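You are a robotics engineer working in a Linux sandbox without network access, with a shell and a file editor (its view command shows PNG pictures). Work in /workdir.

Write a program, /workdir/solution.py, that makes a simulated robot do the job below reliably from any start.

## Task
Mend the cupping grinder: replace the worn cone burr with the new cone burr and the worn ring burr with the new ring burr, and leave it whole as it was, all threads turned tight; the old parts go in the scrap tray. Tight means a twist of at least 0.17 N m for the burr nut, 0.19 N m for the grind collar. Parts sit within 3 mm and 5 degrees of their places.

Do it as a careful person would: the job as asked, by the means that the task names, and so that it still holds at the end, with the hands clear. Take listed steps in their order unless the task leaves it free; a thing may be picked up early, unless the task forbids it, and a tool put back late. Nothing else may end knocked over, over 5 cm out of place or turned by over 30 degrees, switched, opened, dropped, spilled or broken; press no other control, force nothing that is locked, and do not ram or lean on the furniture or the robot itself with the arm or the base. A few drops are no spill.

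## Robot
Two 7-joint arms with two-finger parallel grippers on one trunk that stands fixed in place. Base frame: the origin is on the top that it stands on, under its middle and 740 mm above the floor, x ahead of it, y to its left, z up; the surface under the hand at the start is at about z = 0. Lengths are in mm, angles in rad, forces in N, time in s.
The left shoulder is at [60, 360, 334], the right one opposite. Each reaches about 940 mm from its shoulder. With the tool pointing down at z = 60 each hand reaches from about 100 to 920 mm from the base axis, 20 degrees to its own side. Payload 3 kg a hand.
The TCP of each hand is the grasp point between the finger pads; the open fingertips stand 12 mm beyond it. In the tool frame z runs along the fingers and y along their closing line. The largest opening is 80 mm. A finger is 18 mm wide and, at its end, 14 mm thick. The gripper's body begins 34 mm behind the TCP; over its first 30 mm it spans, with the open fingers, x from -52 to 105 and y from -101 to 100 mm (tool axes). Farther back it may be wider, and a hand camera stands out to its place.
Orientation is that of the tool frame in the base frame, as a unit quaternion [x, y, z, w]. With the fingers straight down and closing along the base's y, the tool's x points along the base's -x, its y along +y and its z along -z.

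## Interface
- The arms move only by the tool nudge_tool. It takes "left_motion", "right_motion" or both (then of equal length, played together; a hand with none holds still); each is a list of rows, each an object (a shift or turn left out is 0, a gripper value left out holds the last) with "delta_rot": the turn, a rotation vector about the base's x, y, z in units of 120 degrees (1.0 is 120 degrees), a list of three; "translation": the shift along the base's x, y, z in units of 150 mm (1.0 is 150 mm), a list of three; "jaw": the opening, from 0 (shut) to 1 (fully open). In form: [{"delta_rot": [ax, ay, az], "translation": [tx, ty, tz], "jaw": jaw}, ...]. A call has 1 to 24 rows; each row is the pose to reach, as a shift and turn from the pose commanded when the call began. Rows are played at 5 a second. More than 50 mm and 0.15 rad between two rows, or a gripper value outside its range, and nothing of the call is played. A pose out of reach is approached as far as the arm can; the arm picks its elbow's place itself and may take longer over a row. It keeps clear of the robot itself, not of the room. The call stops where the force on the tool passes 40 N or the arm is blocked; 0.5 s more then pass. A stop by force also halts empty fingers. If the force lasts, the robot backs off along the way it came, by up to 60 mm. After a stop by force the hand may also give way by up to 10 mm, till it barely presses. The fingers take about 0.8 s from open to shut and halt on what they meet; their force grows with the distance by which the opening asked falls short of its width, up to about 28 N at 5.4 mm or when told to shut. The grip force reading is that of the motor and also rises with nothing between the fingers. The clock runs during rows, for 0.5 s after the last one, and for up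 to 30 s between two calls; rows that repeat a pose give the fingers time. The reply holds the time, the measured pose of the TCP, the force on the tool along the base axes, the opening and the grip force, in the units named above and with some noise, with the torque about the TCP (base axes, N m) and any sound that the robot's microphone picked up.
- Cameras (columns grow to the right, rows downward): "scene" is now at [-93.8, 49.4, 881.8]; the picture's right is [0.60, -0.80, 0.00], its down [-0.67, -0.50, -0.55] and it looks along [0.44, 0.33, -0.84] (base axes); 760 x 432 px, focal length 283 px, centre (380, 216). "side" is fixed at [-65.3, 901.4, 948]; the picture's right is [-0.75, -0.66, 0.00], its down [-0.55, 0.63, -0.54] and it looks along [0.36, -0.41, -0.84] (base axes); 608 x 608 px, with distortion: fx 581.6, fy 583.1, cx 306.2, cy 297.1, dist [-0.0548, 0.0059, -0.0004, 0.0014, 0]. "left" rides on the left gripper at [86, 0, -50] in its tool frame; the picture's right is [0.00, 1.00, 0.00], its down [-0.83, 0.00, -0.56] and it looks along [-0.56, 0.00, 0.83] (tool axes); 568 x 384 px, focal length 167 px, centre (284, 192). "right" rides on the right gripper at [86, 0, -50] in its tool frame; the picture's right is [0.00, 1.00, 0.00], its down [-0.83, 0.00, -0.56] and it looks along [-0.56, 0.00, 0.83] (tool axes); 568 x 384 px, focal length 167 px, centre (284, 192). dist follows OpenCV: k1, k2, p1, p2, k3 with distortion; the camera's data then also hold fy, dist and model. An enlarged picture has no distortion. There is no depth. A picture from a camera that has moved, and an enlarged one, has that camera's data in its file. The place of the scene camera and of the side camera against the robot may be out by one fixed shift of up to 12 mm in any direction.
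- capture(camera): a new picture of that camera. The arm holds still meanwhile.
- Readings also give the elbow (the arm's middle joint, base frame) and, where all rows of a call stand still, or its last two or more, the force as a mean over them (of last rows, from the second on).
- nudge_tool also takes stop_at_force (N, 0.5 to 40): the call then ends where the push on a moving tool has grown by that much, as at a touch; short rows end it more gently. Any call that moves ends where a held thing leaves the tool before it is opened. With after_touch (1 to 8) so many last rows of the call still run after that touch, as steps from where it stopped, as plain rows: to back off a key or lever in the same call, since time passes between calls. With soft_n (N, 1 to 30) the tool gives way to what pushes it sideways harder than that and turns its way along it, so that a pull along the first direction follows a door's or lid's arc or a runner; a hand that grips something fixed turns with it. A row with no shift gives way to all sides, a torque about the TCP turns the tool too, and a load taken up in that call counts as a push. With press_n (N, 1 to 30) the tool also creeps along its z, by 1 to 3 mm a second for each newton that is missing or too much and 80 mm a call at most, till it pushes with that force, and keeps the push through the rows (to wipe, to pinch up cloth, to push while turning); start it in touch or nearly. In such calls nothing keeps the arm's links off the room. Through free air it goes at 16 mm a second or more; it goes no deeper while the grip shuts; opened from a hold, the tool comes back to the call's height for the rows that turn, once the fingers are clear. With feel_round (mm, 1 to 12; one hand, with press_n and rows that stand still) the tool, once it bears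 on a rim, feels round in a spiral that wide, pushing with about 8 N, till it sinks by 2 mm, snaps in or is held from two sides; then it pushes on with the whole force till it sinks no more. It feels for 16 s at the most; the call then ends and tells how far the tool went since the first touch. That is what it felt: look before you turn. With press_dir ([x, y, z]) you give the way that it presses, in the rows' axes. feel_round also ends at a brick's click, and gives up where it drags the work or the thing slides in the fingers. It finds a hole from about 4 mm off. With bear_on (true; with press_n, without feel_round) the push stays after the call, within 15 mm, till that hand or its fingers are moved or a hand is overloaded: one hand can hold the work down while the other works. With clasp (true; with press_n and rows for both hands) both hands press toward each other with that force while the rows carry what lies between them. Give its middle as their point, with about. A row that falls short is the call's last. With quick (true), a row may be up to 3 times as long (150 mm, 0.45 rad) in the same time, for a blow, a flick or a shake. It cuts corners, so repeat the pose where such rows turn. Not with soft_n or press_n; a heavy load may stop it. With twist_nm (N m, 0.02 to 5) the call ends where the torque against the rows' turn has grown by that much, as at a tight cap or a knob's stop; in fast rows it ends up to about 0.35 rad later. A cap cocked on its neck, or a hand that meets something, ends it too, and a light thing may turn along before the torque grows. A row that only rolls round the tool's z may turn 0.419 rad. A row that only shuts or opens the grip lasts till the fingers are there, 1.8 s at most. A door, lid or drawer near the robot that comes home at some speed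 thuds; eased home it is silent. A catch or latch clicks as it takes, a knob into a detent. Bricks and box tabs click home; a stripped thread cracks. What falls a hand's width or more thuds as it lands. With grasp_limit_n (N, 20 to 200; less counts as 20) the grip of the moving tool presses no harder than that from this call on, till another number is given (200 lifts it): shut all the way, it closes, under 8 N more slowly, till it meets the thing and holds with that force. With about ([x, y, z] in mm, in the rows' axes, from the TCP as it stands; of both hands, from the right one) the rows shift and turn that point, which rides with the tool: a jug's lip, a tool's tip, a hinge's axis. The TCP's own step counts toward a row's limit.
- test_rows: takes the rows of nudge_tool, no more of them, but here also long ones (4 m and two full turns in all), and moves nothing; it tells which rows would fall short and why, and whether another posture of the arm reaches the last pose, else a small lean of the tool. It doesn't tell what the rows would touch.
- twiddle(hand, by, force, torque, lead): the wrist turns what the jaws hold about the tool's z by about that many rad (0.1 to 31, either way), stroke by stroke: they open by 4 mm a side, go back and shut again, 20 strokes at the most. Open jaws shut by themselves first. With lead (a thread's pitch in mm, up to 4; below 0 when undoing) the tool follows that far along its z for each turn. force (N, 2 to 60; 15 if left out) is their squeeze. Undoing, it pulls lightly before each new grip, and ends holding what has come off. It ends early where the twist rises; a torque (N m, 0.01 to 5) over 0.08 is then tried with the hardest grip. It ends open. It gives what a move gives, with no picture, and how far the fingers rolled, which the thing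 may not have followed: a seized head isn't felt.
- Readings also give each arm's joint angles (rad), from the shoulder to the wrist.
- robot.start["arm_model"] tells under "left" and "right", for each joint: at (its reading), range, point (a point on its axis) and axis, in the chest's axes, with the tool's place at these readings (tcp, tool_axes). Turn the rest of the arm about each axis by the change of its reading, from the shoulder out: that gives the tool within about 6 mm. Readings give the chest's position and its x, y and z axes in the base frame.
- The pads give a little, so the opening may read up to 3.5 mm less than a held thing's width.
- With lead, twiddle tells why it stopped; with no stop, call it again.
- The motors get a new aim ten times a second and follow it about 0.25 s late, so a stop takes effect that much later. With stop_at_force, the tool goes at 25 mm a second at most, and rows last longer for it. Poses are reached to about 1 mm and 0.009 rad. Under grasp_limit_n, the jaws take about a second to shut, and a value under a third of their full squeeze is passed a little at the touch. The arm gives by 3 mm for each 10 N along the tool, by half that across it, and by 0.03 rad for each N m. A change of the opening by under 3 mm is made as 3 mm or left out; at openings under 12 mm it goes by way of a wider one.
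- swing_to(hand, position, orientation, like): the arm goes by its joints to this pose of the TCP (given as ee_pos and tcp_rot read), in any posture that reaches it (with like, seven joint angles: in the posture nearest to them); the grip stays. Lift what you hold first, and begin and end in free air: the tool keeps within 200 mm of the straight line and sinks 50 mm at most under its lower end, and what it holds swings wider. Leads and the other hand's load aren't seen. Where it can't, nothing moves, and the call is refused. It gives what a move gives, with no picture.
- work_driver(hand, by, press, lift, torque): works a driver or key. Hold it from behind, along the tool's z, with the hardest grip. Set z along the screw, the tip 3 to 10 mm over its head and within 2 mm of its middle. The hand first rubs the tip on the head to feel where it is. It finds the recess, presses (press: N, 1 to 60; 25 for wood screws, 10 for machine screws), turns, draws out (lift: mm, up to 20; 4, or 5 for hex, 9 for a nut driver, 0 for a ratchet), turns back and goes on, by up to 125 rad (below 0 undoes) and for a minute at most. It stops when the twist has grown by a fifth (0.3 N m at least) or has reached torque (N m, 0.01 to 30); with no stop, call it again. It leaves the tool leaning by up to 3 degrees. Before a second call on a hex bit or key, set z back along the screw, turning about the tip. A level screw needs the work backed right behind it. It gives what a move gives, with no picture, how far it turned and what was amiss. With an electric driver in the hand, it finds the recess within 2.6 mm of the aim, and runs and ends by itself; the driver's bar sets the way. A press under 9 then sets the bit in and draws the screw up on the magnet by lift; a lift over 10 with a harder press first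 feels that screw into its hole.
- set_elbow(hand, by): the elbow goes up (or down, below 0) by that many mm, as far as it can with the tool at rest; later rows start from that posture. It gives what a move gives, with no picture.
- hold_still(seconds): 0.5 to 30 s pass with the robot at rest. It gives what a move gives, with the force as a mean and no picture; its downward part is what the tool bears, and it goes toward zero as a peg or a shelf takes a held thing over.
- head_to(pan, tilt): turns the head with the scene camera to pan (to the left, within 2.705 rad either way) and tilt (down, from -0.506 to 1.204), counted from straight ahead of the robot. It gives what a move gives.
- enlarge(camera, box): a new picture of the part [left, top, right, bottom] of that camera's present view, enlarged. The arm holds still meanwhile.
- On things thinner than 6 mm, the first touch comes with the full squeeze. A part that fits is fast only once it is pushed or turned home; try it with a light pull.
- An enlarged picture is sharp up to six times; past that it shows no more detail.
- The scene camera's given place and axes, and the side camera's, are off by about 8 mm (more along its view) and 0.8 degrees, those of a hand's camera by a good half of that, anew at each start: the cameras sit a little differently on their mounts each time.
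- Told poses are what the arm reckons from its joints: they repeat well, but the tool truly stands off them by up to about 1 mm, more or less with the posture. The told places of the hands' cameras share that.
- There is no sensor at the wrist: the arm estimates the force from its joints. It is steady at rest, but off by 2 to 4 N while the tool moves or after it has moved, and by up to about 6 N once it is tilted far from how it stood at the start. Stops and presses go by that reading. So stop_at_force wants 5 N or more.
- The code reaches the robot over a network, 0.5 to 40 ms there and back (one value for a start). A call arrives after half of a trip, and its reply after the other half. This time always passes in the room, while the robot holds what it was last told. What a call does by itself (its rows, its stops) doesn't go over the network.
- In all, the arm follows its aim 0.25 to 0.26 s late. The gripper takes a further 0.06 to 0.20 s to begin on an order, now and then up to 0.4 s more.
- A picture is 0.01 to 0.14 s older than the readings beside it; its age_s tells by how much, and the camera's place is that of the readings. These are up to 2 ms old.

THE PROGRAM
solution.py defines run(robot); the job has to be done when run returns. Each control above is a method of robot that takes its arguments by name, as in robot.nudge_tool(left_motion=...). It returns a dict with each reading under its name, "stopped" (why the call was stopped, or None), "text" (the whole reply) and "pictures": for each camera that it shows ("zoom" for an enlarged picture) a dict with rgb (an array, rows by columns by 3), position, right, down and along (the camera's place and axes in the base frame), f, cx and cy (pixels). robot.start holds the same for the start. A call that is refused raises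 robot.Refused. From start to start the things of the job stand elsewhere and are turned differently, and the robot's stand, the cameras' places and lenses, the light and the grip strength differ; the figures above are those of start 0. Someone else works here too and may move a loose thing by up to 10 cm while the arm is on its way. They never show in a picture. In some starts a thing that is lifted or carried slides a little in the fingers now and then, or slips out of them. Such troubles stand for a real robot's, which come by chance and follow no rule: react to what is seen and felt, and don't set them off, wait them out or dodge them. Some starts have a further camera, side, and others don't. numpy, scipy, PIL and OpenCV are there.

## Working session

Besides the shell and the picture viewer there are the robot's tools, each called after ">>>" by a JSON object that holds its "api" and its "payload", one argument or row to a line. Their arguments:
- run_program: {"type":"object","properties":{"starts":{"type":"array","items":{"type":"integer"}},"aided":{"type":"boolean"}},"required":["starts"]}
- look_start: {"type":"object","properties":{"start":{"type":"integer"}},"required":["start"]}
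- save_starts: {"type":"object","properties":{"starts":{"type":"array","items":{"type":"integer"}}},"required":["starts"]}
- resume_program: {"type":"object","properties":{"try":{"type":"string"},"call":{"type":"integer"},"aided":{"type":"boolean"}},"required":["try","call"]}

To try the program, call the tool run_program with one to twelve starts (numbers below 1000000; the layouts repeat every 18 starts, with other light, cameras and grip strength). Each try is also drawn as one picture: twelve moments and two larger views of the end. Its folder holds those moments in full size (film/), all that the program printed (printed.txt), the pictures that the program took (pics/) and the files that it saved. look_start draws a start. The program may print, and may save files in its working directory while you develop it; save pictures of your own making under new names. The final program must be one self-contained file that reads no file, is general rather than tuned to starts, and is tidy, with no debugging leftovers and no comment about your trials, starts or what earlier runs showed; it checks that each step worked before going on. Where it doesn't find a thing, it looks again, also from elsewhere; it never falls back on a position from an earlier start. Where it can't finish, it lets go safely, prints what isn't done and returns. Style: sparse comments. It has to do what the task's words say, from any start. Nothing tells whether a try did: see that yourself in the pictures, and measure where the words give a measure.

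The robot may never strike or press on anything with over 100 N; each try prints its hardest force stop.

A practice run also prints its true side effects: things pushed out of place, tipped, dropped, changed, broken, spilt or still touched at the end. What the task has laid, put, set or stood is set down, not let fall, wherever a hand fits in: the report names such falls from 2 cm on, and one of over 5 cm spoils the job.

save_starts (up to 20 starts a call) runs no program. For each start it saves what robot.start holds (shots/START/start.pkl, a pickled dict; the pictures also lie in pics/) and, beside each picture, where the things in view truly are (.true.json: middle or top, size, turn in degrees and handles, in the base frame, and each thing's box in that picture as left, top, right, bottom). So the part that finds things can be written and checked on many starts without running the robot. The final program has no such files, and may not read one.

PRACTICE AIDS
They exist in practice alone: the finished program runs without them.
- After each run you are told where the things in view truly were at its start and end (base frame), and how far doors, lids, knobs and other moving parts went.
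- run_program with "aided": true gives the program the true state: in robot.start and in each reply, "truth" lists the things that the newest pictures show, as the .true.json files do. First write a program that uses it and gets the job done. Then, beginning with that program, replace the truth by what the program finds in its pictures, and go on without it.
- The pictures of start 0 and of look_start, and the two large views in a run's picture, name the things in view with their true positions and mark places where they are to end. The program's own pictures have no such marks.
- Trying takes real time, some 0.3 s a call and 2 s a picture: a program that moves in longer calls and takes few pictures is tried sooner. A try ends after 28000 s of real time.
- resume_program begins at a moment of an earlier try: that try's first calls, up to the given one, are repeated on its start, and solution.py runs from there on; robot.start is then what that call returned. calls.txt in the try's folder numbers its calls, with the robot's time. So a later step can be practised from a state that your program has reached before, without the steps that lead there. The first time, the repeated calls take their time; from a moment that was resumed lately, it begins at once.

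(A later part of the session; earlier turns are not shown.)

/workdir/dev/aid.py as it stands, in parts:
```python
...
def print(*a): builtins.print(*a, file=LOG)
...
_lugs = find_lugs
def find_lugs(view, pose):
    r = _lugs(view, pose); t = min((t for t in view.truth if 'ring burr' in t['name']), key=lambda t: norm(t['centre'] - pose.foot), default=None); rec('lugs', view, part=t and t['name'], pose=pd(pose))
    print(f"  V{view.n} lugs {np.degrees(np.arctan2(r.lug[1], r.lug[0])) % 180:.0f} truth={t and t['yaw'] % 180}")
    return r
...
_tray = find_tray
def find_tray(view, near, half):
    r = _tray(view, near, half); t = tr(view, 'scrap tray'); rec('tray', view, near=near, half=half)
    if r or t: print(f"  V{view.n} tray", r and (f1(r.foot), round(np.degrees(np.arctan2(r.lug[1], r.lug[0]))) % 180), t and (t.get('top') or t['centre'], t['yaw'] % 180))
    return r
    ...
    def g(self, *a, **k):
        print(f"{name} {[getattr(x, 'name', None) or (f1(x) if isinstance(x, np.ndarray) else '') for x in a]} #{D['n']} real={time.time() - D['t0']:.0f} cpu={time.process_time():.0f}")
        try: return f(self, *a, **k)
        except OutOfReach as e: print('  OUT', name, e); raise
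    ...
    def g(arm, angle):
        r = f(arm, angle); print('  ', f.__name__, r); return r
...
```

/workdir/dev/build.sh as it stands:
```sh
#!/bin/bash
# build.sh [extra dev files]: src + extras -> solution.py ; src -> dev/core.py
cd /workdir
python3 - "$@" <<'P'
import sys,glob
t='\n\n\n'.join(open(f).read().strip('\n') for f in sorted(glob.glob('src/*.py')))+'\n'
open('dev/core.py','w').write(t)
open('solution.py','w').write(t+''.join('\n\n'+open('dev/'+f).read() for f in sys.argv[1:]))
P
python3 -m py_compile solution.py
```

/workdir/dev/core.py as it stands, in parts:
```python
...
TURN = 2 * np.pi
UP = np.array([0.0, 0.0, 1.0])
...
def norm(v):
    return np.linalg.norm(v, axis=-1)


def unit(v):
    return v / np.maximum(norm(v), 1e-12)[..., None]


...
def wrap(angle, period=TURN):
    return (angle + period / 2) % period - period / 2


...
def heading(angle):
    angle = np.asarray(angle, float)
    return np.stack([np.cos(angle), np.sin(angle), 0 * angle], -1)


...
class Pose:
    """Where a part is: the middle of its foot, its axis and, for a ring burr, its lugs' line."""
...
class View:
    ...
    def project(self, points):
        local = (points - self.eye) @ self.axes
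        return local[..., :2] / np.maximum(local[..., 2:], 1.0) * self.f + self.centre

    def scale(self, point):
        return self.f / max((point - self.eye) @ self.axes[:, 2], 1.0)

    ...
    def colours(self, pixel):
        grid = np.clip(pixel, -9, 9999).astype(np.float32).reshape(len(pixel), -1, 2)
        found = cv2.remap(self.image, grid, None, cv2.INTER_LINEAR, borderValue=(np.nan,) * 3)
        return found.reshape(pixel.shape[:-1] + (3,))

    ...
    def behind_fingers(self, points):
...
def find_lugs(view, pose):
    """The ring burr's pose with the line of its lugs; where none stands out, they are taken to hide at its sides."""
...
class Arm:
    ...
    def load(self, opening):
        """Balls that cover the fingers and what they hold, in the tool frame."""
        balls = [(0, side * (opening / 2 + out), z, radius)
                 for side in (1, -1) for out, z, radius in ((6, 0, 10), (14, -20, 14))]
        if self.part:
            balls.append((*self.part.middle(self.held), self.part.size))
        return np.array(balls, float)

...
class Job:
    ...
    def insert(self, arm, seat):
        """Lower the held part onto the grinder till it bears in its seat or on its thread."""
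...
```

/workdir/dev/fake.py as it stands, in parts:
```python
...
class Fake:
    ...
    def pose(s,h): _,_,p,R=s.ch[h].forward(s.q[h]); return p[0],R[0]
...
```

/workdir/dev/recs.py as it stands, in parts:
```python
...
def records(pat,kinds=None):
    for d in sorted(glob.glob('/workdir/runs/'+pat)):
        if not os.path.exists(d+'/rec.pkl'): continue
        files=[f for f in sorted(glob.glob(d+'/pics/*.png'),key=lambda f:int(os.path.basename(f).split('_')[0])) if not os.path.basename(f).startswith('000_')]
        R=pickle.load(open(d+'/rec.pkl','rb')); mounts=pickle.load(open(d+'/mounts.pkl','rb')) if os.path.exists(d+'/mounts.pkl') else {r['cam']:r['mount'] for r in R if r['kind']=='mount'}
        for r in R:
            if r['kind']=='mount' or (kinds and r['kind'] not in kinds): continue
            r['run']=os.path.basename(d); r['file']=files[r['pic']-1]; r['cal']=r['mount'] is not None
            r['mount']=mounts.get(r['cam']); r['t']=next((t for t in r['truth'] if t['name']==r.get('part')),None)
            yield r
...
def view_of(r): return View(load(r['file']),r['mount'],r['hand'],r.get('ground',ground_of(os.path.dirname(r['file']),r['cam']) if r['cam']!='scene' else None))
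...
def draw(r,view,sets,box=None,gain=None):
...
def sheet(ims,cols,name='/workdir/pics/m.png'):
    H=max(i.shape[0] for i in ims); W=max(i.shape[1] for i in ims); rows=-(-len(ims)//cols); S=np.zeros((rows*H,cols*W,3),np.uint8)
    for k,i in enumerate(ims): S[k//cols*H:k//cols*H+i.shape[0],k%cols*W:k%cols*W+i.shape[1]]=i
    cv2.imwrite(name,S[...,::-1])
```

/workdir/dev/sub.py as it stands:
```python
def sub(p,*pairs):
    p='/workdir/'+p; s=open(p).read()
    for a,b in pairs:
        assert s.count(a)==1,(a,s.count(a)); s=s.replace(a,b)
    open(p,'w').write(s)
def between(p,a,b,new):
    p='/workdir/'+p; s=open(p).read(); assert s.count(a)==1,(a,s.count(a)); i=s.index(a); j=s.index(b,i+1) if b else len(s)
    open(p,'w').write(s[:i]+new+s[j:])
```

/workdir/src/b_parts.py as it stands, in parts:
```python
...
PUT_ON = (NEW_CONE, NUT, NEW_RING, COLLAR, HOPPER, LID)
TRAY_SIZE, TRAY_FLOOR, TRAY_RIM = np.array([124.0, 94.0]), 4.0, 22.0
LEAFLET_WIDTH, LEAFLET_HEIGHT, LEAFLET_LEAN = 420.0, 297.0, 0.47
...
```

```bash
cd /workdir && python3 - <<'P'
import sys; sys.path.insert(0,'dev')
from sub import sub
sub('dev/recs.py',
("""; mounts=pickle.load(open(d+'/mounts.pkl','rb')) if os.path.exists(d+'/mounts.pkl') else {r['cam']:r['mount'] for r in R if r['kind']=='mount'}""",
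 """; mounts=pickle.load(open(d+'/mounts.pkl','rb')) if os.path.exists(d+'/mounts.pkl') else {r['cam']:r['mount'] for r in R if r['kind']=='mount'}"""),
("r['mount']=mounts.get(r['cam']);","r['mount']=mounts.get(r['cam'],r['mount']);"))
P
cat > dev/t_lug2.py <<'P'
from recs import *
ims=[];rows=[]
for r in records('026_*',['lugs']):
    if r['t'] is None: continue
    v=view_of(r); p=Pose(*r['pose']); g=find_lugs(v,p); e=wrap(np.arctan2(g.lug[1],g.lug[0])-np.radians(r['t']['yaw']),np.pi)
    look=np.arctan2(*(v.eye-p.foot)[1::-1]); rel=wrap(np.radians(r['t']['yaw'])-look,np.pi)
    rows.append((r['run'][-2:],r['n'],r['part'][:4],p.on_grinder,round(np.degrees(e)),round(np.degrees(rel)),round(v.scale(p.foot),1)))
    if abs(e)>0.1 and (not ims or rows[-1][:1]+rows[-1][2:4]!=last or len(ims)%2):
        last=rows[-1][:1]+rows[-1][2:4]
        t=heading(np.radians(r['t']['yaw'])); ims.append(draw(r,v,[(np.array([p.foot+30*t+10*UP,p.foot-30*t+10*UP]),(0,255,0))],(p.foot+12*UP,36)))
print(len(rows),[x for x in rows if abs(x[4])>4])
sheet(ims[:12],4)
P
cd dev && python3 t_lug2.py
```

```text
237 [('55', 138, 'worn', np.False_, -61, -29, np.float64(4.3)), ('55', 371, 'new ', np.True_, 82, 7, np.float64(4.3)), ('55', 376, 'new ', np.True_, -5, -86, np.float64(4.3)), ('55', 378, 'new ', np.True_, 57, 33, np.float64(4.3)), ('55', 380, 'new ', np.True_, -63, -27, np.float64(4.2)), ('55', 382, 'new ', np.True_, 42, 48, np.float64(4.3)), ('55', 384, 'new ', np.True_, -78, -12, np.float64(4.3)), ('55', 386, 'new ', np.True_, 41, 48, np.float64(4.3)), ('55', 388, 'new ', np.True_, -78, -12, np.float64(4.2)), ('55', 390, 'new ', np.True_, -18, -72, np.float64(4.3)), ('55', 392, 'new ', np.True_, 87, 3, np.float64(4.3)), ('55', 397, 'new ', np.True_, -5, -86, np.float64(4.3)), ('55', 399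, 'new ', np.True_, 56, 33, np.float64(4.3)), ('55', 403, 'new ', np.True_, 56, 33, np.float64(4.3)), ('55', 407, 'new ', np.True_, 56, 33, np.float64(4.3)), ('55', 411, 'new ', np.True_, 57, 33, np.float64(4.3)), ('55', 418, 'new ', np.True_, -5, -86, np.float64(4.3)), ('55', 420, 'new ', np.True_, 56, 33, np.float64(4.3)), ('55', 422, 'new ', np.True_, -63, -27, np.float64(4.3)), ('55', 424, 'new ', np.True_, 42, 48, np.float64(4.3)), ('55', 426, 'new ', np.True_, -78, -12, np.float64(4.2)), ('55', 428, 'new ', np.True_, 41, 48, np.float64(4.3)), ('55', 430, 'new ', np.True_, -78, -12, np.float64(4.3)), ('55', 432, 'new ', np.True_, 41, 48, np.float64(4.3)), ('55', 439, 'new ', np.True_, -5, -86, np.float64(4.3)), ('55', 441, 'new ', np.True_, 57, 33, np.float64(4.3)), ('55', 443, 'new ', np.True_, -63, -27, np.float64(4.2)), ('55', 445, 'new ', np.True_, 41, 48, np.float64(4.3)), ('55', 447, 'new ', np.True_, -78, -12, np.float64(4.2)), ('55', 449, 'new ', np.True_, 42, 48, np.float64(4.3)), ('55', 451, 'new ', np.True_, -78, -12, np.float64(4.3)), ('55', 453, 'new ', np.True_, 42, 48, np.float64(4.3)), ('55', 455, 'new ', np.True_, -78, -12, np.float64(4.3)), ('55', 460, 'new ', np.True_, -5, -86, np.float64(4.3)), ('55', 462, 'new ', np.True_, 57, 33, np.float64(4.3)), ('55', 464, 'new ', np.True_, -63, -27, np.float64(4.2)), ('55', 466, 'new ', np.True_, 42, 48, np.float64(4.3)), ('55', 468, 'new ', np.True_, -78, -12, np.float64(4.2)), ('55', 470, 'new ', np.True_, 42, 48, np.float64(4.3)), ('55', 472, 'new ', np.True_, -78, -12, np.float64(4.3)), ('55', 474, 'new ', np.True_, 42, 48, np.float64(4.3)), ('55', 481, 'new ', np.True_, -5, -86, np.float64(4.3)), ('55', 483, 'new ', np.True_, 57, 33, np.float64(4.3)), ('55', 485, 'new ', np.True_, -63, -27, np.float64(4.2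)), ('55', 487, 'new ', np.True_, 42, 48, np.float64(4.3)), ('55', 489, 'new ', np.True_, -78, -12, np.float64(4.3)), ('55', 491, 'new ', np.True_, 41, 48, np.float64(4.3)), ('55', 493, 'new ', np.True_, -78, -12, np.float64(4.2)), ('55', 495, 'new ', np.True_, 41, 48, np.float64(4.3)), ('56', 404, 'new ', np.False_, 80, 10, np.float64(4.4)), ('56', 412, 'new ', np.False_, 79, 11, np.float64(4.4)), ('56', 420, 'new ', np.False_, 79, 11, np.float64(4.4)), ('56', 427, 'new ', np.False_, 80, 10, np.float64(4.4)), ('56', 439, 'new ', np.False_, 80, 10, np.float64(4.4)), ('56', 445, 'new ', np.False_, 80, 10, np.float64(4.4)), ('56', 452, 'new ', np.False_, 80, 10, np.float64(4.4)), ('56', 459, 'new ', np.False_, 80, 10, np.float64(4.4)), ('56', 504, 'new ', np.True_, -70, -20, np.float64(4.2)), ('56', 511, 'new ', np.True_, 60, 29, np.float64(4.2)), ('56', 515, 'new ', np.True_, -75, -16, np.float64(4.3)), ('56', 519, 'new ', np.True_, 60, 29, np.float64(4.3)), ('56', 523, 'new ', np.True_, -75, -15, np.float64(4.3)), ('56', 525, 'new ', np.True_, 46, 45, np.float64(4.3)), ('56', 532, 'new ', np.True_, 60, 30, np.float64(4.3)), ('56', 536, 'new ', np.True_, -75, -15, np.float64(4.3)), ('56', 538, 'new ', np.True_, 46, 44, np.float64(4.2)), ('56', 540, 'new ', np.True_, -74, -16, np.float64(4.3)), ('56', 542, 'new ', np.True_, 46, 45, np.float64(4.2)), ('56', 544, 'new ', np.True_, -75, -16, np.float64(4.3)), ('56', 546, 'new ', np.True_, 46, 44, np.float64(4.3)), ('56', 553, 'new ', np.True_, 61, 29, np.float64(4.3)), ('56', 557, 'new ', np.True_, -74, -16, np.float64(4.3)), ('56', 559, 'new ', np.True_, 46, 45, np.float64(4.2)), ('56', 561, 'new ', np.True_, -74, -16, np.float64(4.3)), ('56', 563, 'new ', np.True_, 45, 45, np.float64(4.2)), ('56', 565, 'new ', np.True_, -75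, -15, np.float64(4.3)), ('56', 574, 'new ', np.True_, 60, 30, np.float64(4.3)), ('56', 578, 'new ', np.True_, -75, -16, np.float64(4.3)), ('56', 582, 'new ', np.True_, 60, 30, np.float64(4.3)), ('56', 586, 'new ', np.True_, -75, -16, np.float64(4.3)), ('56', 588, 'new ', np.True_, 46, 44, np.float64(4.2)), ('58', 407, 'new ', np.True_, -65, -25, np.float64(4.2)), ('58', 414, 'new ', np.True_, 60, 30, np.float64(4.2)), ('58', 418, 'new ', np.True_, -75, -15, np.float64(4.3)), ('58', 420, 'new ', np.True_, 45, 45, np.float64(4.2)), ('58', 422, 'new ', np.True_, -75, -15, np.float64(4.3)), ('60', 41, 'new ', np.False_, 51, 39, np.float64(2.3)), ('67', 457, 'new ', np.False_, 46, 44, np.float64(4.3)), ('67', 482, 'new ', np.True_, -59, -31, np.float64(4.2)), ('67', 489, 'new ', np.True_, 64, 26, np.float64(4.2)), ('67', 491, 'new ', np.True_, -55, -34, np.float64(4.2)), ('67', 493, 'new ', np.True_, 49, 41, np.float64(4.2)), ('67', 495, 'new ', np.True_, -71, -19, np.float64(4.2)), ('67', 497, 'new ', np.True_, 49, 41, np.float64(4.2)), ('67', 499, 'new ', np.True_, -71, -19, np.float64(4.2)), ('67', 501, 'new ', np.True_, 49, 41, np.float64(4.2)), ('67', 503, 'new ', np.True_, -71, -19, np.float64(4.2)), ('67', 510, 'new ', np.True_, 64, 26, np.float64(4.2)), ('67', 512, 'new ', np.True_, -56, -34, np.float64(4.2)), ('67', 514, 'new ', np.True_, 49, 41, np.float64(4.2)), ('67', 516, 'new ', np.True_, -70, -19, np.float64(4.2)), ('67', 518, 'new ', np.True_, 49, 41, np.float64(4.2)), ('67', 520, 'new ', np.True_, -70, -19, np.float64(4.2)), ('67', 522, 'new ', np.True_, 49, 41, np.float64(4.2)), ('67', 524, 'new ', np.True_, -71, -19, np.float64(4.2)), ('67', 531, 'new ', np.True_, 64, 26, np.float64(4.2)), ('67', 533, 'new ', np.True_, -55, -34, np.float64(4.2)), ('67', 535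, 'new ', np.True_, 49, 41, np.float64(4.2)), ('67', 537, 'new ', np.True_, -71, -19, np.float64(4.2)), ('67', 539, 'new ', np.True_, 49, 41, np.float64(4.2)), ('67', 541, 'new ', np.True_, -71, -19, np.float64(4.2)), ('67', 543, 'new ', np.True_, 49, 41, np.float64(4.2)), ('67', 545, 'new ', np.True_, -70, -19, np.float64(4.2)), ('67', 552, 'new ', np.True_, 64, 26, np.float64(4.2)), ('67', 554, 'new ', np.True_, -56, -34, np.float64(4.2)), ('67', 556, 'new ', np.True_, 49, 41, np.float64(4.2)), ('67', 558, 'new ', np.True_, -70, -19, np.float64(4.2)), ('67', 560, 'new ', np.True_, 49, 41, np.float64(4.2)), ('67', 562, 'new ', np.True_, -71, -19, np.float64(4.2)), ('67', 564, 'new ', np.True_, 49, 41, np.float64(4.2)), ('67', 566, 'new ', np.True_, -71, -19, np.float64(4.2)), ('67', 573, 'new ', np.True_, 64, 26, np.float64(4.2)), ('67', 575, 'new ', np.True_, -56, -34, np.float64(4.2)), ('67', 577, 'new ', np.True_, 49, 41, np.float64(4.2)), ('67', 579, 'new ', np.True_, -71, -19, np.float64(4.2)), ('67', 581, 'new ', np.True_, 49, 41, np.float64(4.2)), ('67', 583, 'new ', np.True_, -71, -19, np.float64(4.2)), ('67', 585, 'new ', np.True_, 49, 41, np.float64(4.2)), ('67', 587, 'new ', np.True_, -70, -19, np.float64(4.2)), ('67', 594, 'new ', np.True_, 64, 26, np.float64(4.2)), ('67', 596, 'new ', np.True_, -56, -34, np.float64(4.2)), ('67', 598, 'new ', np.True_, 49, 41, np.float64(4.2)), ('67', 600, 'new ', np.True_, -70, -19, np.float64(4.2)), ('67', 602, 'new ', np.True_, 49, 41, np.float64(4.2)), ('67', 604, 'new ', np.True_, -71, -19, np.float64(4.2)), ('67', 606, 'new ', np.True_, 50, 41, np.float64(4.2)), ('67', 608, 'new ', np.True_, -71, -19, np.float64(4.2))]
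```

View /workdir/pics/m.png

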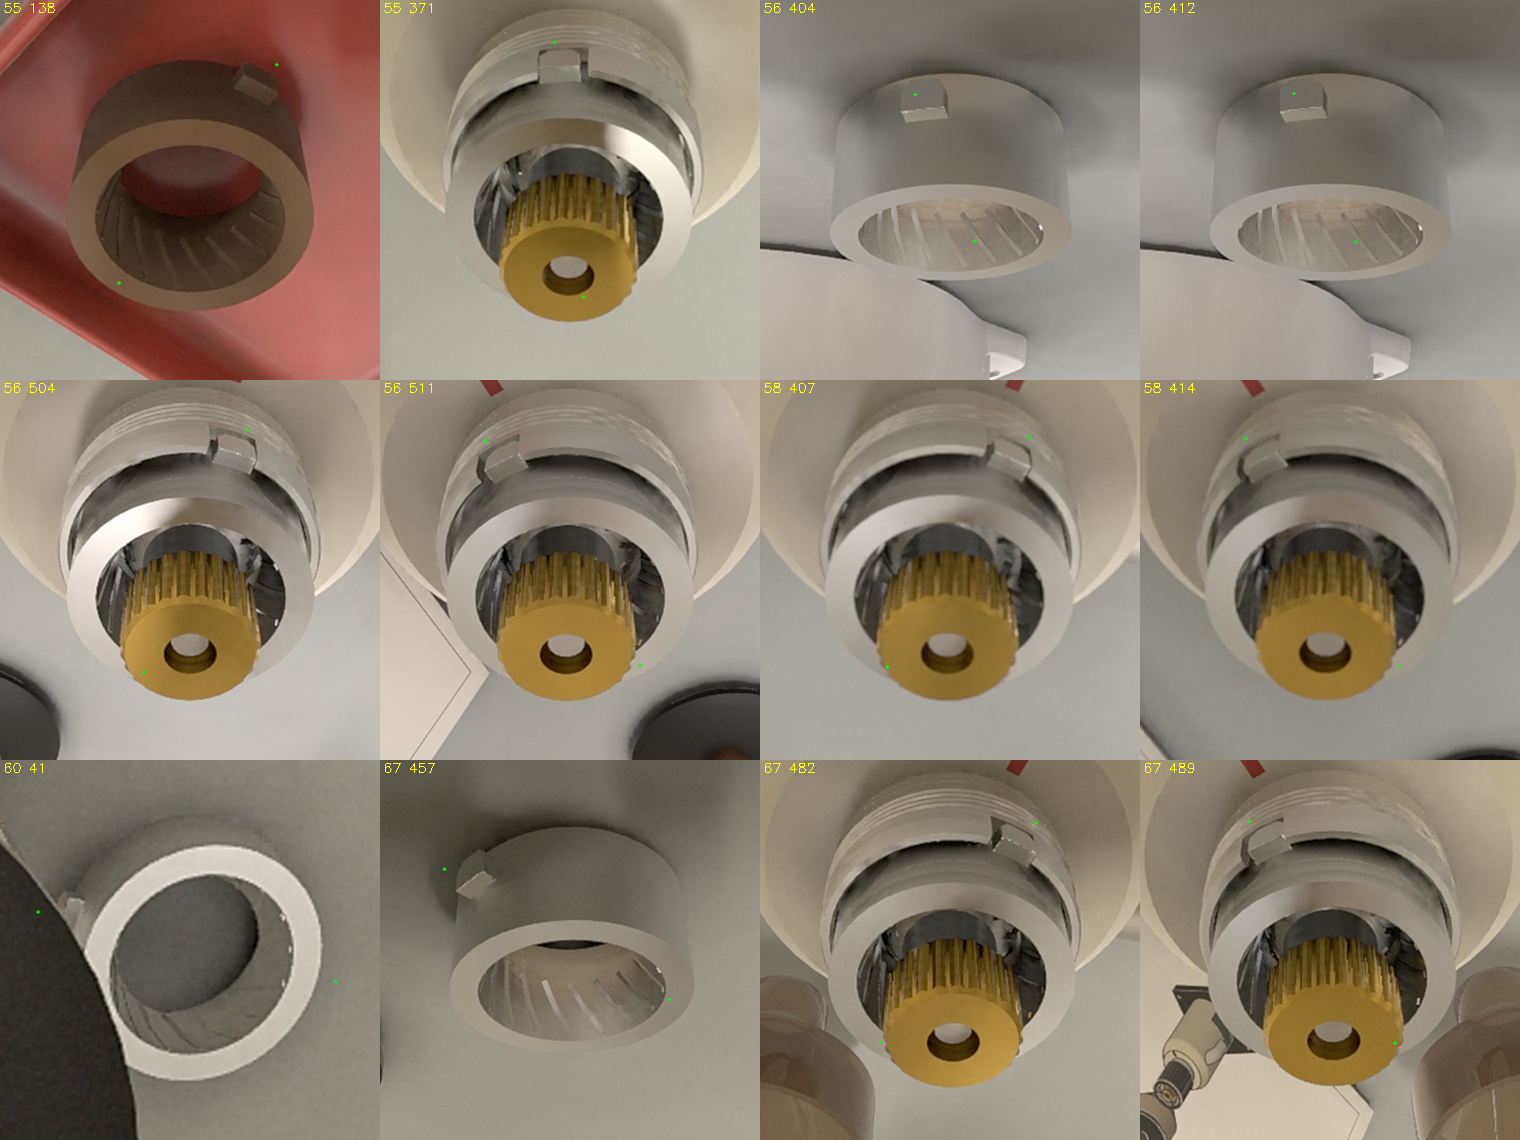

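```bash
cd /workdir && cat > dev/t_lug3.py <<'P'
from recs import *
from scipy.optimize import minimize
R=[];seen=set()
for r in records('02[06]_*',['lugs']):
    if r['t'] is None or not r['cal']: continue
    v=view_of(r); p=Pose(*r['pose']) 
    look=np.arctan2(*(v.eye-p.foot)[1::-1]); rel=wrap(np.radians(r['t']['yaw'])-look,np.pi)
    key=(r['run'],r['part'],bool(p.on_grinder),round(np.degrees(rel)/6))
    if key in seen: continue
    seen.add(key); R.append((r,v,p,rel))
print(len(R)); pickle.dump([(r,p.foot,p.axis,p.lug,rel) for r,v,p,rel in R],open('/tmp/lugs.pkl','wb'))
def grad(v,pts,tan):
    px=v.project(pts); al=unit(v.project(pts+0.05*tan)-px); n=al[...,::-1]*[1,-1]
    return np.nan_to_num(norm(np.sqrt(v.colours(px+n)+8)-np.sqrt(v.colours(px-n)+8)))
s=np.linspace(-.8,.8,7)[:,None]
for name in ('top outer','top inner','bottom outer','side top','upright'):
    best=[]
    for a in np.arange(-1.5,1.6,.25):
      for b in np.arange(-2,2.1,.25):
        tot=[]
        for r,v,p,rel in R:
            if abs(rel)>1.0 or p.on_grinder or v.scale(p.foot)<3.5: continue
            o=heading(np.radians(r['t']['yaw'])); o=o*np.sign(o@(v.eye-p.foot)); t=np.cross(UP,o); f=p.foot
            if name=='top outer': g=grad(v,f+(25+a)*o+(10+b)*UP+3.5*s*t,t)
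            if name=='top inner': g=grad(v,f+(21.8+a)*o+(10+b)*UP+3.5*s*t,t)
            if name=='bottom outer': g=grad(v,f+(25+a)*o+(4+b)*UP+3.5*s*t,t)
            if name=='side top': g=np.concatenate([grad(v,f+(23.5+1.2*s)*o+(10+b)*UP+k*(4+a)*t,o) for k in (1,-1)])
            if name=='upright': g=np.concatenate([grad(v,f+(25+b)*o+(7+2.5*s)*UP+k*(4+a)*t,UP) for k in (1,-1)])
            tot.append(np.sqrt(g).mean())
        best.append((round(np.mean(tot),3),float(a),float(b)))
    print(name,len(tot),sorted(best)[::-1][:6])
P
cd dev && python3 t_lug3.py
```

```text
99
top outer 35 [(np.float32(1.213), 0.25, -0.5), (np.float32(1.211), 0.5, 0.0), (np.float32(1.193), 0.75, 0.5), (np.float32(1.189), 0.25, -0.25), (np.float32(1.17), 0.0, -0.75), (np.float32(1.169), 0.0, -1.0)]
top inner 35 [(np.float32(0.882), 0.25, -0.25), (np.float32(0.876), 0.5, 0.25), (np.float32(0.875), 0.5, 0.0), (np.float32(0.862), 0.75, 0.5), (np.float32(0.857), 0.25, -0.5), (np.float32(0.856), 0.0, -0.75)]
bottom outer 35 [(np.float32(0.972), -1.5, 2.0), (np.float32(0.962), -1.5, 1.75), (np.float32(0.937), -0.25, -1.0), (np.float32(0.933), -1.25, 2.0), (np.float32(0.93), 0.0, -0.75), (np.float32(0.926), 0.0, -0.5)]
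side top 35 [(np.float32(1.124), -0.25, -0.75), (np.float32(1.121), -0.25, -0.5), (np.float32(1.101), -0.5, -0.75), (np.float32(1.089), -0.25, -1.0), (np.float32(1.085), -0.5, -0.5), (np.float32(1.077), -0.5, -1.0)]
upright 35 [(np.float32(0.887), -0.25, -0.5), (np.float32(0.876), -0.25, -0.25), (np.float32(0.871), -0.5, -0.25), (np.float32(0.855), -0.25, -0.75), (np.float32(0.853), -0.5, -0.5), (np.float32(0.837), 0.0, -0.75)]
```

```bash
cd /workdir && cat > dev/t_lug4.py <<'P'
from recs import *
from scipy.ndimage import median_filter
L=pickle.load(open('/tmp/lugs.pkl','rb'))
V=[(r,view_of(r),Pose(f,a,l),rel) for r,f,a,l,rel in L]
def slopes(v,p):
    frame, angles = p.frame, np.arange(720) * TURN / 720
    out, along = heading(angles) @ frame.T, heading(angles + np.pi / 2) @ frame.T
    axes=np.stack([out,along,np.tile(p.axis,(720,1))],1)
    E=np.array([[(25.1,-3.75,9.5),(25.1,3.75,9.5)],[(21.9,-3.75,9.5),(21.9,3.75,9.5)],[(25.1,-3.75,3.5),(25.1,3.75,3.5)]]+[[(21.9,s,9.5),(25.1,s,9.5)] for s in (3.75,-3.75)]+[[(25.1,s,3.5),(25.1,s,9.5)] for s in (3.75,-3.75)])
    loc=E[:,None,0]+np.linspace(0.15,0.85,5)[:,None]*(E[:,None,1]-E[:,None,0])   # e,k,3
    pts=p.foot+np.einsum('ekj,ajx->aekx',loc,axes); px=v.project(pts); n=unit(px[:,:,-1:]-px[:,:,:1])[...,::-1]*[1,-1]
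    G=[np.nan_to_num(np.sqrt(v.colours(px+(o+1)*n)+8)-np.sqrt(v.colours(px+(o-1)*n)+8)) for o in (-1,0,1)]
    front=out @ unit(v.eye - p.foot)
    return np.array(G),front,v.behind_fingers(pts[:,0,2]),out
S=[slopes(v,p) for r,v,p,rel in V]
def test(name,f,show=False):
    E=[];Q=[]
    for (r,v,p,rel),(G,front,hid,out) in zip(V,S):
        m=f(G)*(front>-0.15)*~hid
        m=gaussian_filter1d(m.reshape(2,-1).max(0),2,mode='wrap'); b=m.argmax(); a=np.arange(360)*TURN/720
        e=np.degrees(wrap(np.arctan2(out[b,1],out[b,0])-np.radians(r['t']['yaw']),np.pi)); q=m[b]/m[abs(wrap(a-a[b],np.pi))>0.25].max()
        E.append(e);Q.append(q)
    E=np.array(E);Q=np.array(Q);bad=abs(E)>4
    print(name,'bad',bad.sum(),'rms %.2f'%E[~bad].std(),'q pct',np.percentile(Q[~bad],[0,5,25,50]),[(V[i][0]['run'][-2:],V[i][0]['n'],V[i][0]['part'][:3],int(V[i][2].on_grinder),round(np.degrees(V[i][3])),round(E[i]),round(float(Q[i]),2),round(float(V[i][1].scale(V[i][2].foot)),1)) for i in np.flatnonzero(bad)][:8])
edge=lambda G: norm(G.mean(3)).max(0)      # a,e
edge0=lambda G: norm(G[1].mean(2))
for nm,e in (('max',edge),('mid',edge0)):
  test(nm+' sqrt',lambda G: np.sqrt(e(G)).mean(1))
  test(nm+' geo',lambda G: np.exp(np.log(e(G)+0.02).mean(1)))
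  test(nm+' geo sides',lambda G: np.exp(np.log(e(G)[:,3:]+0.02).mean(1)))
  test(nm+' geo 0+sides',lambda G: np.exp(np.log(e(G)[:,[0,3,4,5,6]]+0.02).mean(1)))
  test(nm+' geo 01+sides',lambda G: np.exp(np.log(e(G)[:,[0,1,3,4,5,6]]+0.02).mean(1)))
  def rel_(G,idx,w=101):
    l=np.log(e(G)[:,idx]+0.03).mean(1); return np.exp(l-median_filter(l,w,mode='wrap'))
  test(nm+' rel all',lambda G: rel_(G,slice(None)))
  test(nm+' rel 01+s',lambda G: rel_(G,[0,1,3,4,5,6]))
  test(nm+' rel s',lambda G: rel_(G,[3,4,5,6]))
P
cd dev && python3 t_lug4.py
```

```text
max sqrt bad 10 rms 0.92 q pct [1.01 1.03 1.17 1.29] [('50', 160, 'wor', 0, 28, 74, 1.09, 4.2), ('55', 371, 'new', 1, 7, -82, 1.07, 4.3), ('55', 390, 'new', 1, -72, -20, 1.19, 4.3), ('58', 412, 'new', 1, 89, 18, 1.02, 4.3), ('60', 41, 'new', 0, 39, 73, 1.04, 2.3), ('65', 129, 'wor', 1, -14, -82, 1.0, 4.2), ('67', 487, 'new', 1, 86, 18, 1.19, 4.3), ('67', 491, 'new', 1, -34, -43, 1.1, 4.2)]
max geo bad 7 rms 0.91 q pct [1.01 1.07 1.33 1.82] [('55', 371, 'new', 1, 7, -81, 1.04, 4.3), ('55', 390, 'new', 1, -72, -20, 1.38, 4.3), ('58', 412, 'new', 1, 89, 19, 1.04, 4.3), ('67', 487, 'new', 1, 86, 18, 1.52, 4.3), ('67', 491, 'new', 1, -34, -43, 1.22, 4.2), ('67', 493, 'new', 1, 41, 19, 1.01, 4.2), ('67', 495, 'new', 1, -19, -86, 1.18, 4.2)]
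max geo sides bad 4 rms 0.96 q pct [1.09 1.39 1.93 2.34] [('55', 138, 'wor', 0, -29, -17, 1.0, 4.3), ('60', 41, 'new', 0, 39, 33, 1.04, 2.3), ('67', 487, 'new', 1, 86, 18, 1.02, 4.3), ('67', 493, 'new', 1, 41, 19, 1.12, 4.2)]
max geo 0+sides bad 2 rms 0.96 q pct [1.06 1.2  1.64 2.16] [('60', 41, 'new', 0, 39, 29, 1.1, 2.3), ('67', 493, 'new', 1, 41, 19, 1.0, 4.2)]
max geo 01+sides bad 7 rms 0.92 q pct [1.06 1.09 1.35 1.83] [('55', 390, 'new', 1, -72, -28, 1.25, 4.3), ('58', 412, 'new', 1, 89, -19, 1.02, 4.3), ('65', 129, 'wor', 1, -14, -68, 1.05, 4.2), ('67', 142, 'wor', 1, 34, 46, 1.03, 4.2), ('67', 487, 'new', 1, 86, 18, 1.3, 4.3), ('67', 491, 'new', 1, -34, -43, 1.25, 4.2), ('67', 495, 'new', 1, -19, -84, 1.16, 4.2)]
max rel all bad 4 rms 0.84 q pct [1.11 1.22 1.58 2.15] [('50', 160, 'wor', 0, 28, 75, 1.09, 4.2), ('55', 390, 'new', 1, -72, -20, 1.35, 4.3), ('58', 412, 'new', 1, 89, -19, 1.04, 4.3), ('67', 487, 'new', 1, 86, 18, 1.36, 4.3)]
max rel 01+s bad 4 rms 0.92 q pct [1.1  1.19 1.53 2.12] [('50', 160, 'wor', 0, 28, 74, 1.11, 4.2), ('55', 390, 'new', 1, -72, -28, 1.2, 4.3), ('58', 412, 'new', 1, 89, -19, 1.11, 4.3), ('67', 487, 'new', 1, 86, 18, 1.23, 4.3)]
max rel s bad 3 rms 0.97 q pct [1.01 1.2  1.71 2.09] [('50', 160, 'wor', 0, 28, 72, 1.05, 4.2), ('52', 147, 'wor', 0, -32, 74, 1.19, 4.2), ('60', 41, 'new', 0, 39, 10, 1.26, 2.3)]
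mid sqrt bad 16 rms 0.94 q pct [1.   1.02 1.15 1.32] [('50', 160, 'wor', 0, 28, 74, 1.01, 4.2), ('55', 371, 'new', 1, 7, -83, 1.09, 4.3), ('55', 378, 'new', 1, 33, 68, 1.0, 4.3), ('55', 380, 'new', 1, -27, -54, 1.07, 4.2), ('55', 382, 'new', 1, 48, 52, 1.05, 4.3), ('55', 390, 'new', 1, -72, -19, 1.13, 4.3), ('55', 399, 'new', 1, 33, 68, 1.02, 4.3), ('56', 509, 'new', 1, 89, 17, 1.1, 4.3)]
mid geo bad 17 rms 0.90 q pct [1.01 1.06 1.32 1.92] [('50', 160, 'wor', 0, 28, 8, 1.15, 4.2), ('55', 371, 'new', 1, 7, -83, 1.01, 4.3), ('55', 378, 'new', 1, 33, 68, 1.04, 4.3), ('55', 380, 'new', 1, -27, -55, 1.23, 4.2), ('55', 382, 'new', 1, 48, 51, 1.16, 4.3), ('55', 390, 'new', 1, -72, -18, 1.22, 4.3), ('55', 399, 'new', 1, 33, 65, 1.09, 4.3), ('56', 509, 'new', 1, 89, 17, 1.27, 4.3)]
mid geo sides bad 4 rms 1.07 q pct [1.13 1.22 1.65 2.03] [('52', 147, 'wor', 0, -32, 73, 1.12, 4.2), ('55', 138, 'wor', 0, -29, -17, 1.12, 4.3), ('60', 41, 'new', 0, 39, 32, 1.21, 2.3), ('67', 493, 'new', 1, 41, 21, 1.23, 4.2)]
mid geo 0+sides bad 7 rms 0.87 q pct [1.08 1.19 1.45 2.09] [('50', 160, 'wor', 0, 28, 9, 1.41, 4.2), ('52', 147, 'wor', 0, -32, 73, 1.13, 4.2), ('60', 41, 'new', 0, 39, 28, 1.1, 2.3), ('67', 142, 'wor', 1, 34, 45, 1.07, 4.2), ('67', 491, 'new', 1, -34, -37, 1.16, 4.2), ('67', 493, 'new', 1, 41, 22, 1.04, 4.2), ('67', 495, 'new', 1, -19, -84, 1.21, 4.2)]
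mid geo 01+sides bad 15 rms 0.89 q pct [1.01 1.08 1.34 1.86] [('50', 160, 'wor', 0, 28, 8, 1.22, 4.2), ('52', 147, 'wor', 0, -32, 73, 1.0, 4.2), ('55', 390, 'new', 1, -72, -29, 1.24, 4.3), ('55', 399, 'new', 1, 33, 65, 1.04, 4.3), ('56', 509, 'new', 1, 89, 17, 1.07, 4.3), ('58', 412, 'new', 1, 89, 16, 1.06, 4.3), ('60', 127, 'wor', 1, -15, -88, 1.04, 4.3), ('63', 384, 'new', 1, -25, -55, 1.07, 4.2)]
mid rel all bad 8 rms 0.85 q pct [1.03 1.13 1.51 1.86] [('50', 160, 'wor', 0, 28, 8, 1.06, 4.2), ('51', 153, 'wor', 0, 28, 17, 1.03, 4.2), ('55', 382, 'new', 1, 48, 29, 1.09, 4.3), ('55', 390, 'new', 1, -72, -19, 1.14, 4.3), ('56', 509, 'new', 1, 89, 17, 1.17, 4.3), ('58', 412, 'new', 1, 89, -19, 1.04, 4.3), ('60', 41, 'new', 0, 39, 8, 1.26, 2.3), ('67', 487, 'new', 1, 86, 16, 1.29, 4.3)]
mid rel 01+s bad 9 rms 0.87 q pct [1.03 1.14 1.51 2.01] [('50', 160, 'wor', 0, 28, 8, 1.03, 4.2), ('52', 147, 'wor', 0, -32, 73, 1.01, 4.2), ('55', 390, 'new', 1, -72, -29, 1.1, 4.3), ('58', 412, 'new', 1, 89, -19, 1.14, 4.3), ('60', 41, 'new', 0, 39, 9, 1.32, 2.3), ('63', 133, 'wor', 1, 61, 36, 1.04, 4.2), ('67', 142, 'wor', 1, 34, 45, 1.02, 4.2), ('67', 487, 'new', 1, 86, 16, 1.09, 4.3)]
mid rel s bad 3 rms 1.04 q pct [1.02 1.13 1.48 2.04] [('50', 160, 'wor', 0, 28, 72, 1.06, 4.2), ('52', 147, 'wor', 0, -32, 73, 1.22, 4.2), ('60', 41, 'new', 0, 39, 10, 1.19, 2.3)]
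```

```bash
cd /workdir && python3 - <<'P'
import sys; sys.path.insert(0,'dev')
from sub import sub, between
between('src/c_vision.py','def find_lugs','def find_tray','''def find_lugs(view, pose, guess):
    """The ring burr's pose with the line of its lugs; the guessed line wins a near tie."""
    out = heading(np.arange(720) * TURN / 720) @ pose.frame.T
    frames = np.stack([out, np.cross(pose.axis, out), 0 * out + pose.axis], 1)
    points = pose.foot + np.einsum("ekj,ajx->aekx", np.linspace(*LUG_EDGES.swapaxes(0, 1), 7, axis=1)[:, 1:-1], frames)
    pixel = view.project(points)
    normal = unit(pixel[:, :, -1:] - pixel[:, :, :1])[..., ::-1] * [1, -1]
    levels = np.array([np.sqrt(view.colours(pixel + k * normal) + 8).mean(2) for k in range(-2, 3)])
    contrast = norm(np.nan_to_num(levels[2:] - levels[:-2])).max(0)
    shown = (out @ unit(view.eye - pose.foot) > -0.15) & ~view.behind_fingers(points[:, 0, 2])
    merit = np.exp(np.log(contrast + 0.02).mean(1)) * shown * np.where(abs(out @ guess) > 0.99, 1.2, 1)
    return Pose(pose.foot, pose.axis, out[gaussian_filter1d(merit.reshape(2, -1).max(0), 2, mode="wrap").argmax()])


''')
sub('src/b_parts.py',('TRAY_SIZE, TRAY_FLOOR','''LUG_EDGES = np.array([[(25.1, 3.75, 9.5), (25.1, -3.75, 9.5)]]
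                     + [[(25.1, side, 9.5), end] for side in (3.75, -3.75) for end in ((21.9, side, 9.5), (25.1, side, 3.5))])
TRAY_SIZE, TRAY_FLOOR'''))
P
sed -n '/^def find_lugs/,/^def find_tray/p' src/c_vision.py | tail -5; cat dev/sub.py; dev/build.sh aid.py
cat > dev/t_lug5.py <<'P'
from recs import *
import time
E=[]
for r in records('02[06]_*',['held','lugs']):
    if r['t'] is None or 'ring' not in r['part'] or not r['cal']: continue
    if r['kind']=='lugs' and r['part'][:3]=='new' and r['pose'][0][2]>100: continue
    p=Pose(*(r.get('got') or r['pose'])); v=view_of(r); t0=time.time(); g=find_lugs(v,p,UP); dt=time.time()-t0
    e=np.degrees(wrap(np.arctan2(g.lug[1],g.lug[0])-np.radians(r['t']['yaw']),np.pi)); rel=np.degrees(wrap(np.radians(r['t']['yaw'])-np.arctan2(*(v.eye-p.foot)[1::-1]),np.pi))
    E.append((r['kind'],r['part'][:3],e))
    if abs(e)>2.5: print(r['run'],r['n'],r['kind'],r['part'],round(e),round(rel),round(v.scale(p.foot),1),r['t']['tilt'])
for k in ('held','lugs'):
    for q in ('new','wor'):
        e=np.array([x[2] for x in E if x[:2]==(k,q)]); print(k,q,len(e),(abs(e)>4).sum(),e[abs(e)<4].mean(),e[abs(e)<4].std())
print(dt)
P
cd dev; python3 t_lug5.py
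```

```text
    merit = np.exp(np.log(contrast + 0.02).mean(1)) * shown * np.where(abs(out @ guess) > 0.99, 1.2, 1)
    return Pose(pose.foot, pose.axis, out[gaussian_filter1d(merit.reshape(2, -1).max(0), 2, mode="wrap").argmax()])


def find_tray(view, near, half):
def sub(p,*pairs):
    p='/workdir/'+p; s=open(p).read()
    for a,b in pairs:
        assert s.count(a)==1,(a,s.count(a)); s=s.replace(a,b)
    open(p,'w').write(s)
def between(p,a,b,new):
    p='/workdir/'+p; s=open(p).read(); assert s.count(a)==1,(a,s.count(a)); i=s.index(a); j=s.index(b,i+1) if b else len(s)
    open(p,'w').write(s[:i]+new+s[j:])
020_start36 149 held worn ring burr 16 33 5.5 0
020_start36 412 held new ring burr 78 -8 5.5 0
020_start38 147 lugs worn ring burr -3 29 4.5 0
020_start38 377 held new ring burr 55 -20 5.9 0
020_start40 139 held worn ring burr -15 -31 5.5 0
020_start40 142 held worn ring burr 80 -32 5.5 0
020_start40 373 held new ring burr -12 -29 5.5 0
020_start47 146 held worn ring burr 13 28 5.5 0
020_start47 149 held worn ring burr 17 28 5.5 0
020_start50 152 held worn ring burr -70 28 5.5 0
020_start50 154 held worn ring burr 15 28 5.5 0
020_start51 142 held worn ring burr 81 28 5.4 0
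020_start52 138 held worn ring burr -3 -32 5.5 0
020_start53 153 held worn ring burr 30 23 6.2 0
020_start53 158 held worn ring burr -65 19 6.2 0
026_start55 129 held worn ring burr -16 -29 5.1 0
026_start60 41 lugs new ring burr 29 39 2.3 0
026_start63 141 held worn ring burr -50 -13 5.1 0
026_start63 144 held worn ring burr -40 -13 5.1 0
026_start65 138 held worn ring burr 65 -14 5.1 0
held new 32 3 0.3255744603875198 0.7845050794503257
held wor 36 14 -0.18041065675244308 0.9153915143169115
lugs new 54 1 0.34717023886876397 0.7531022040594495
lugs wor 38 0 0.007574049175416882 0.8722136099284297
0.005380392074584961
```

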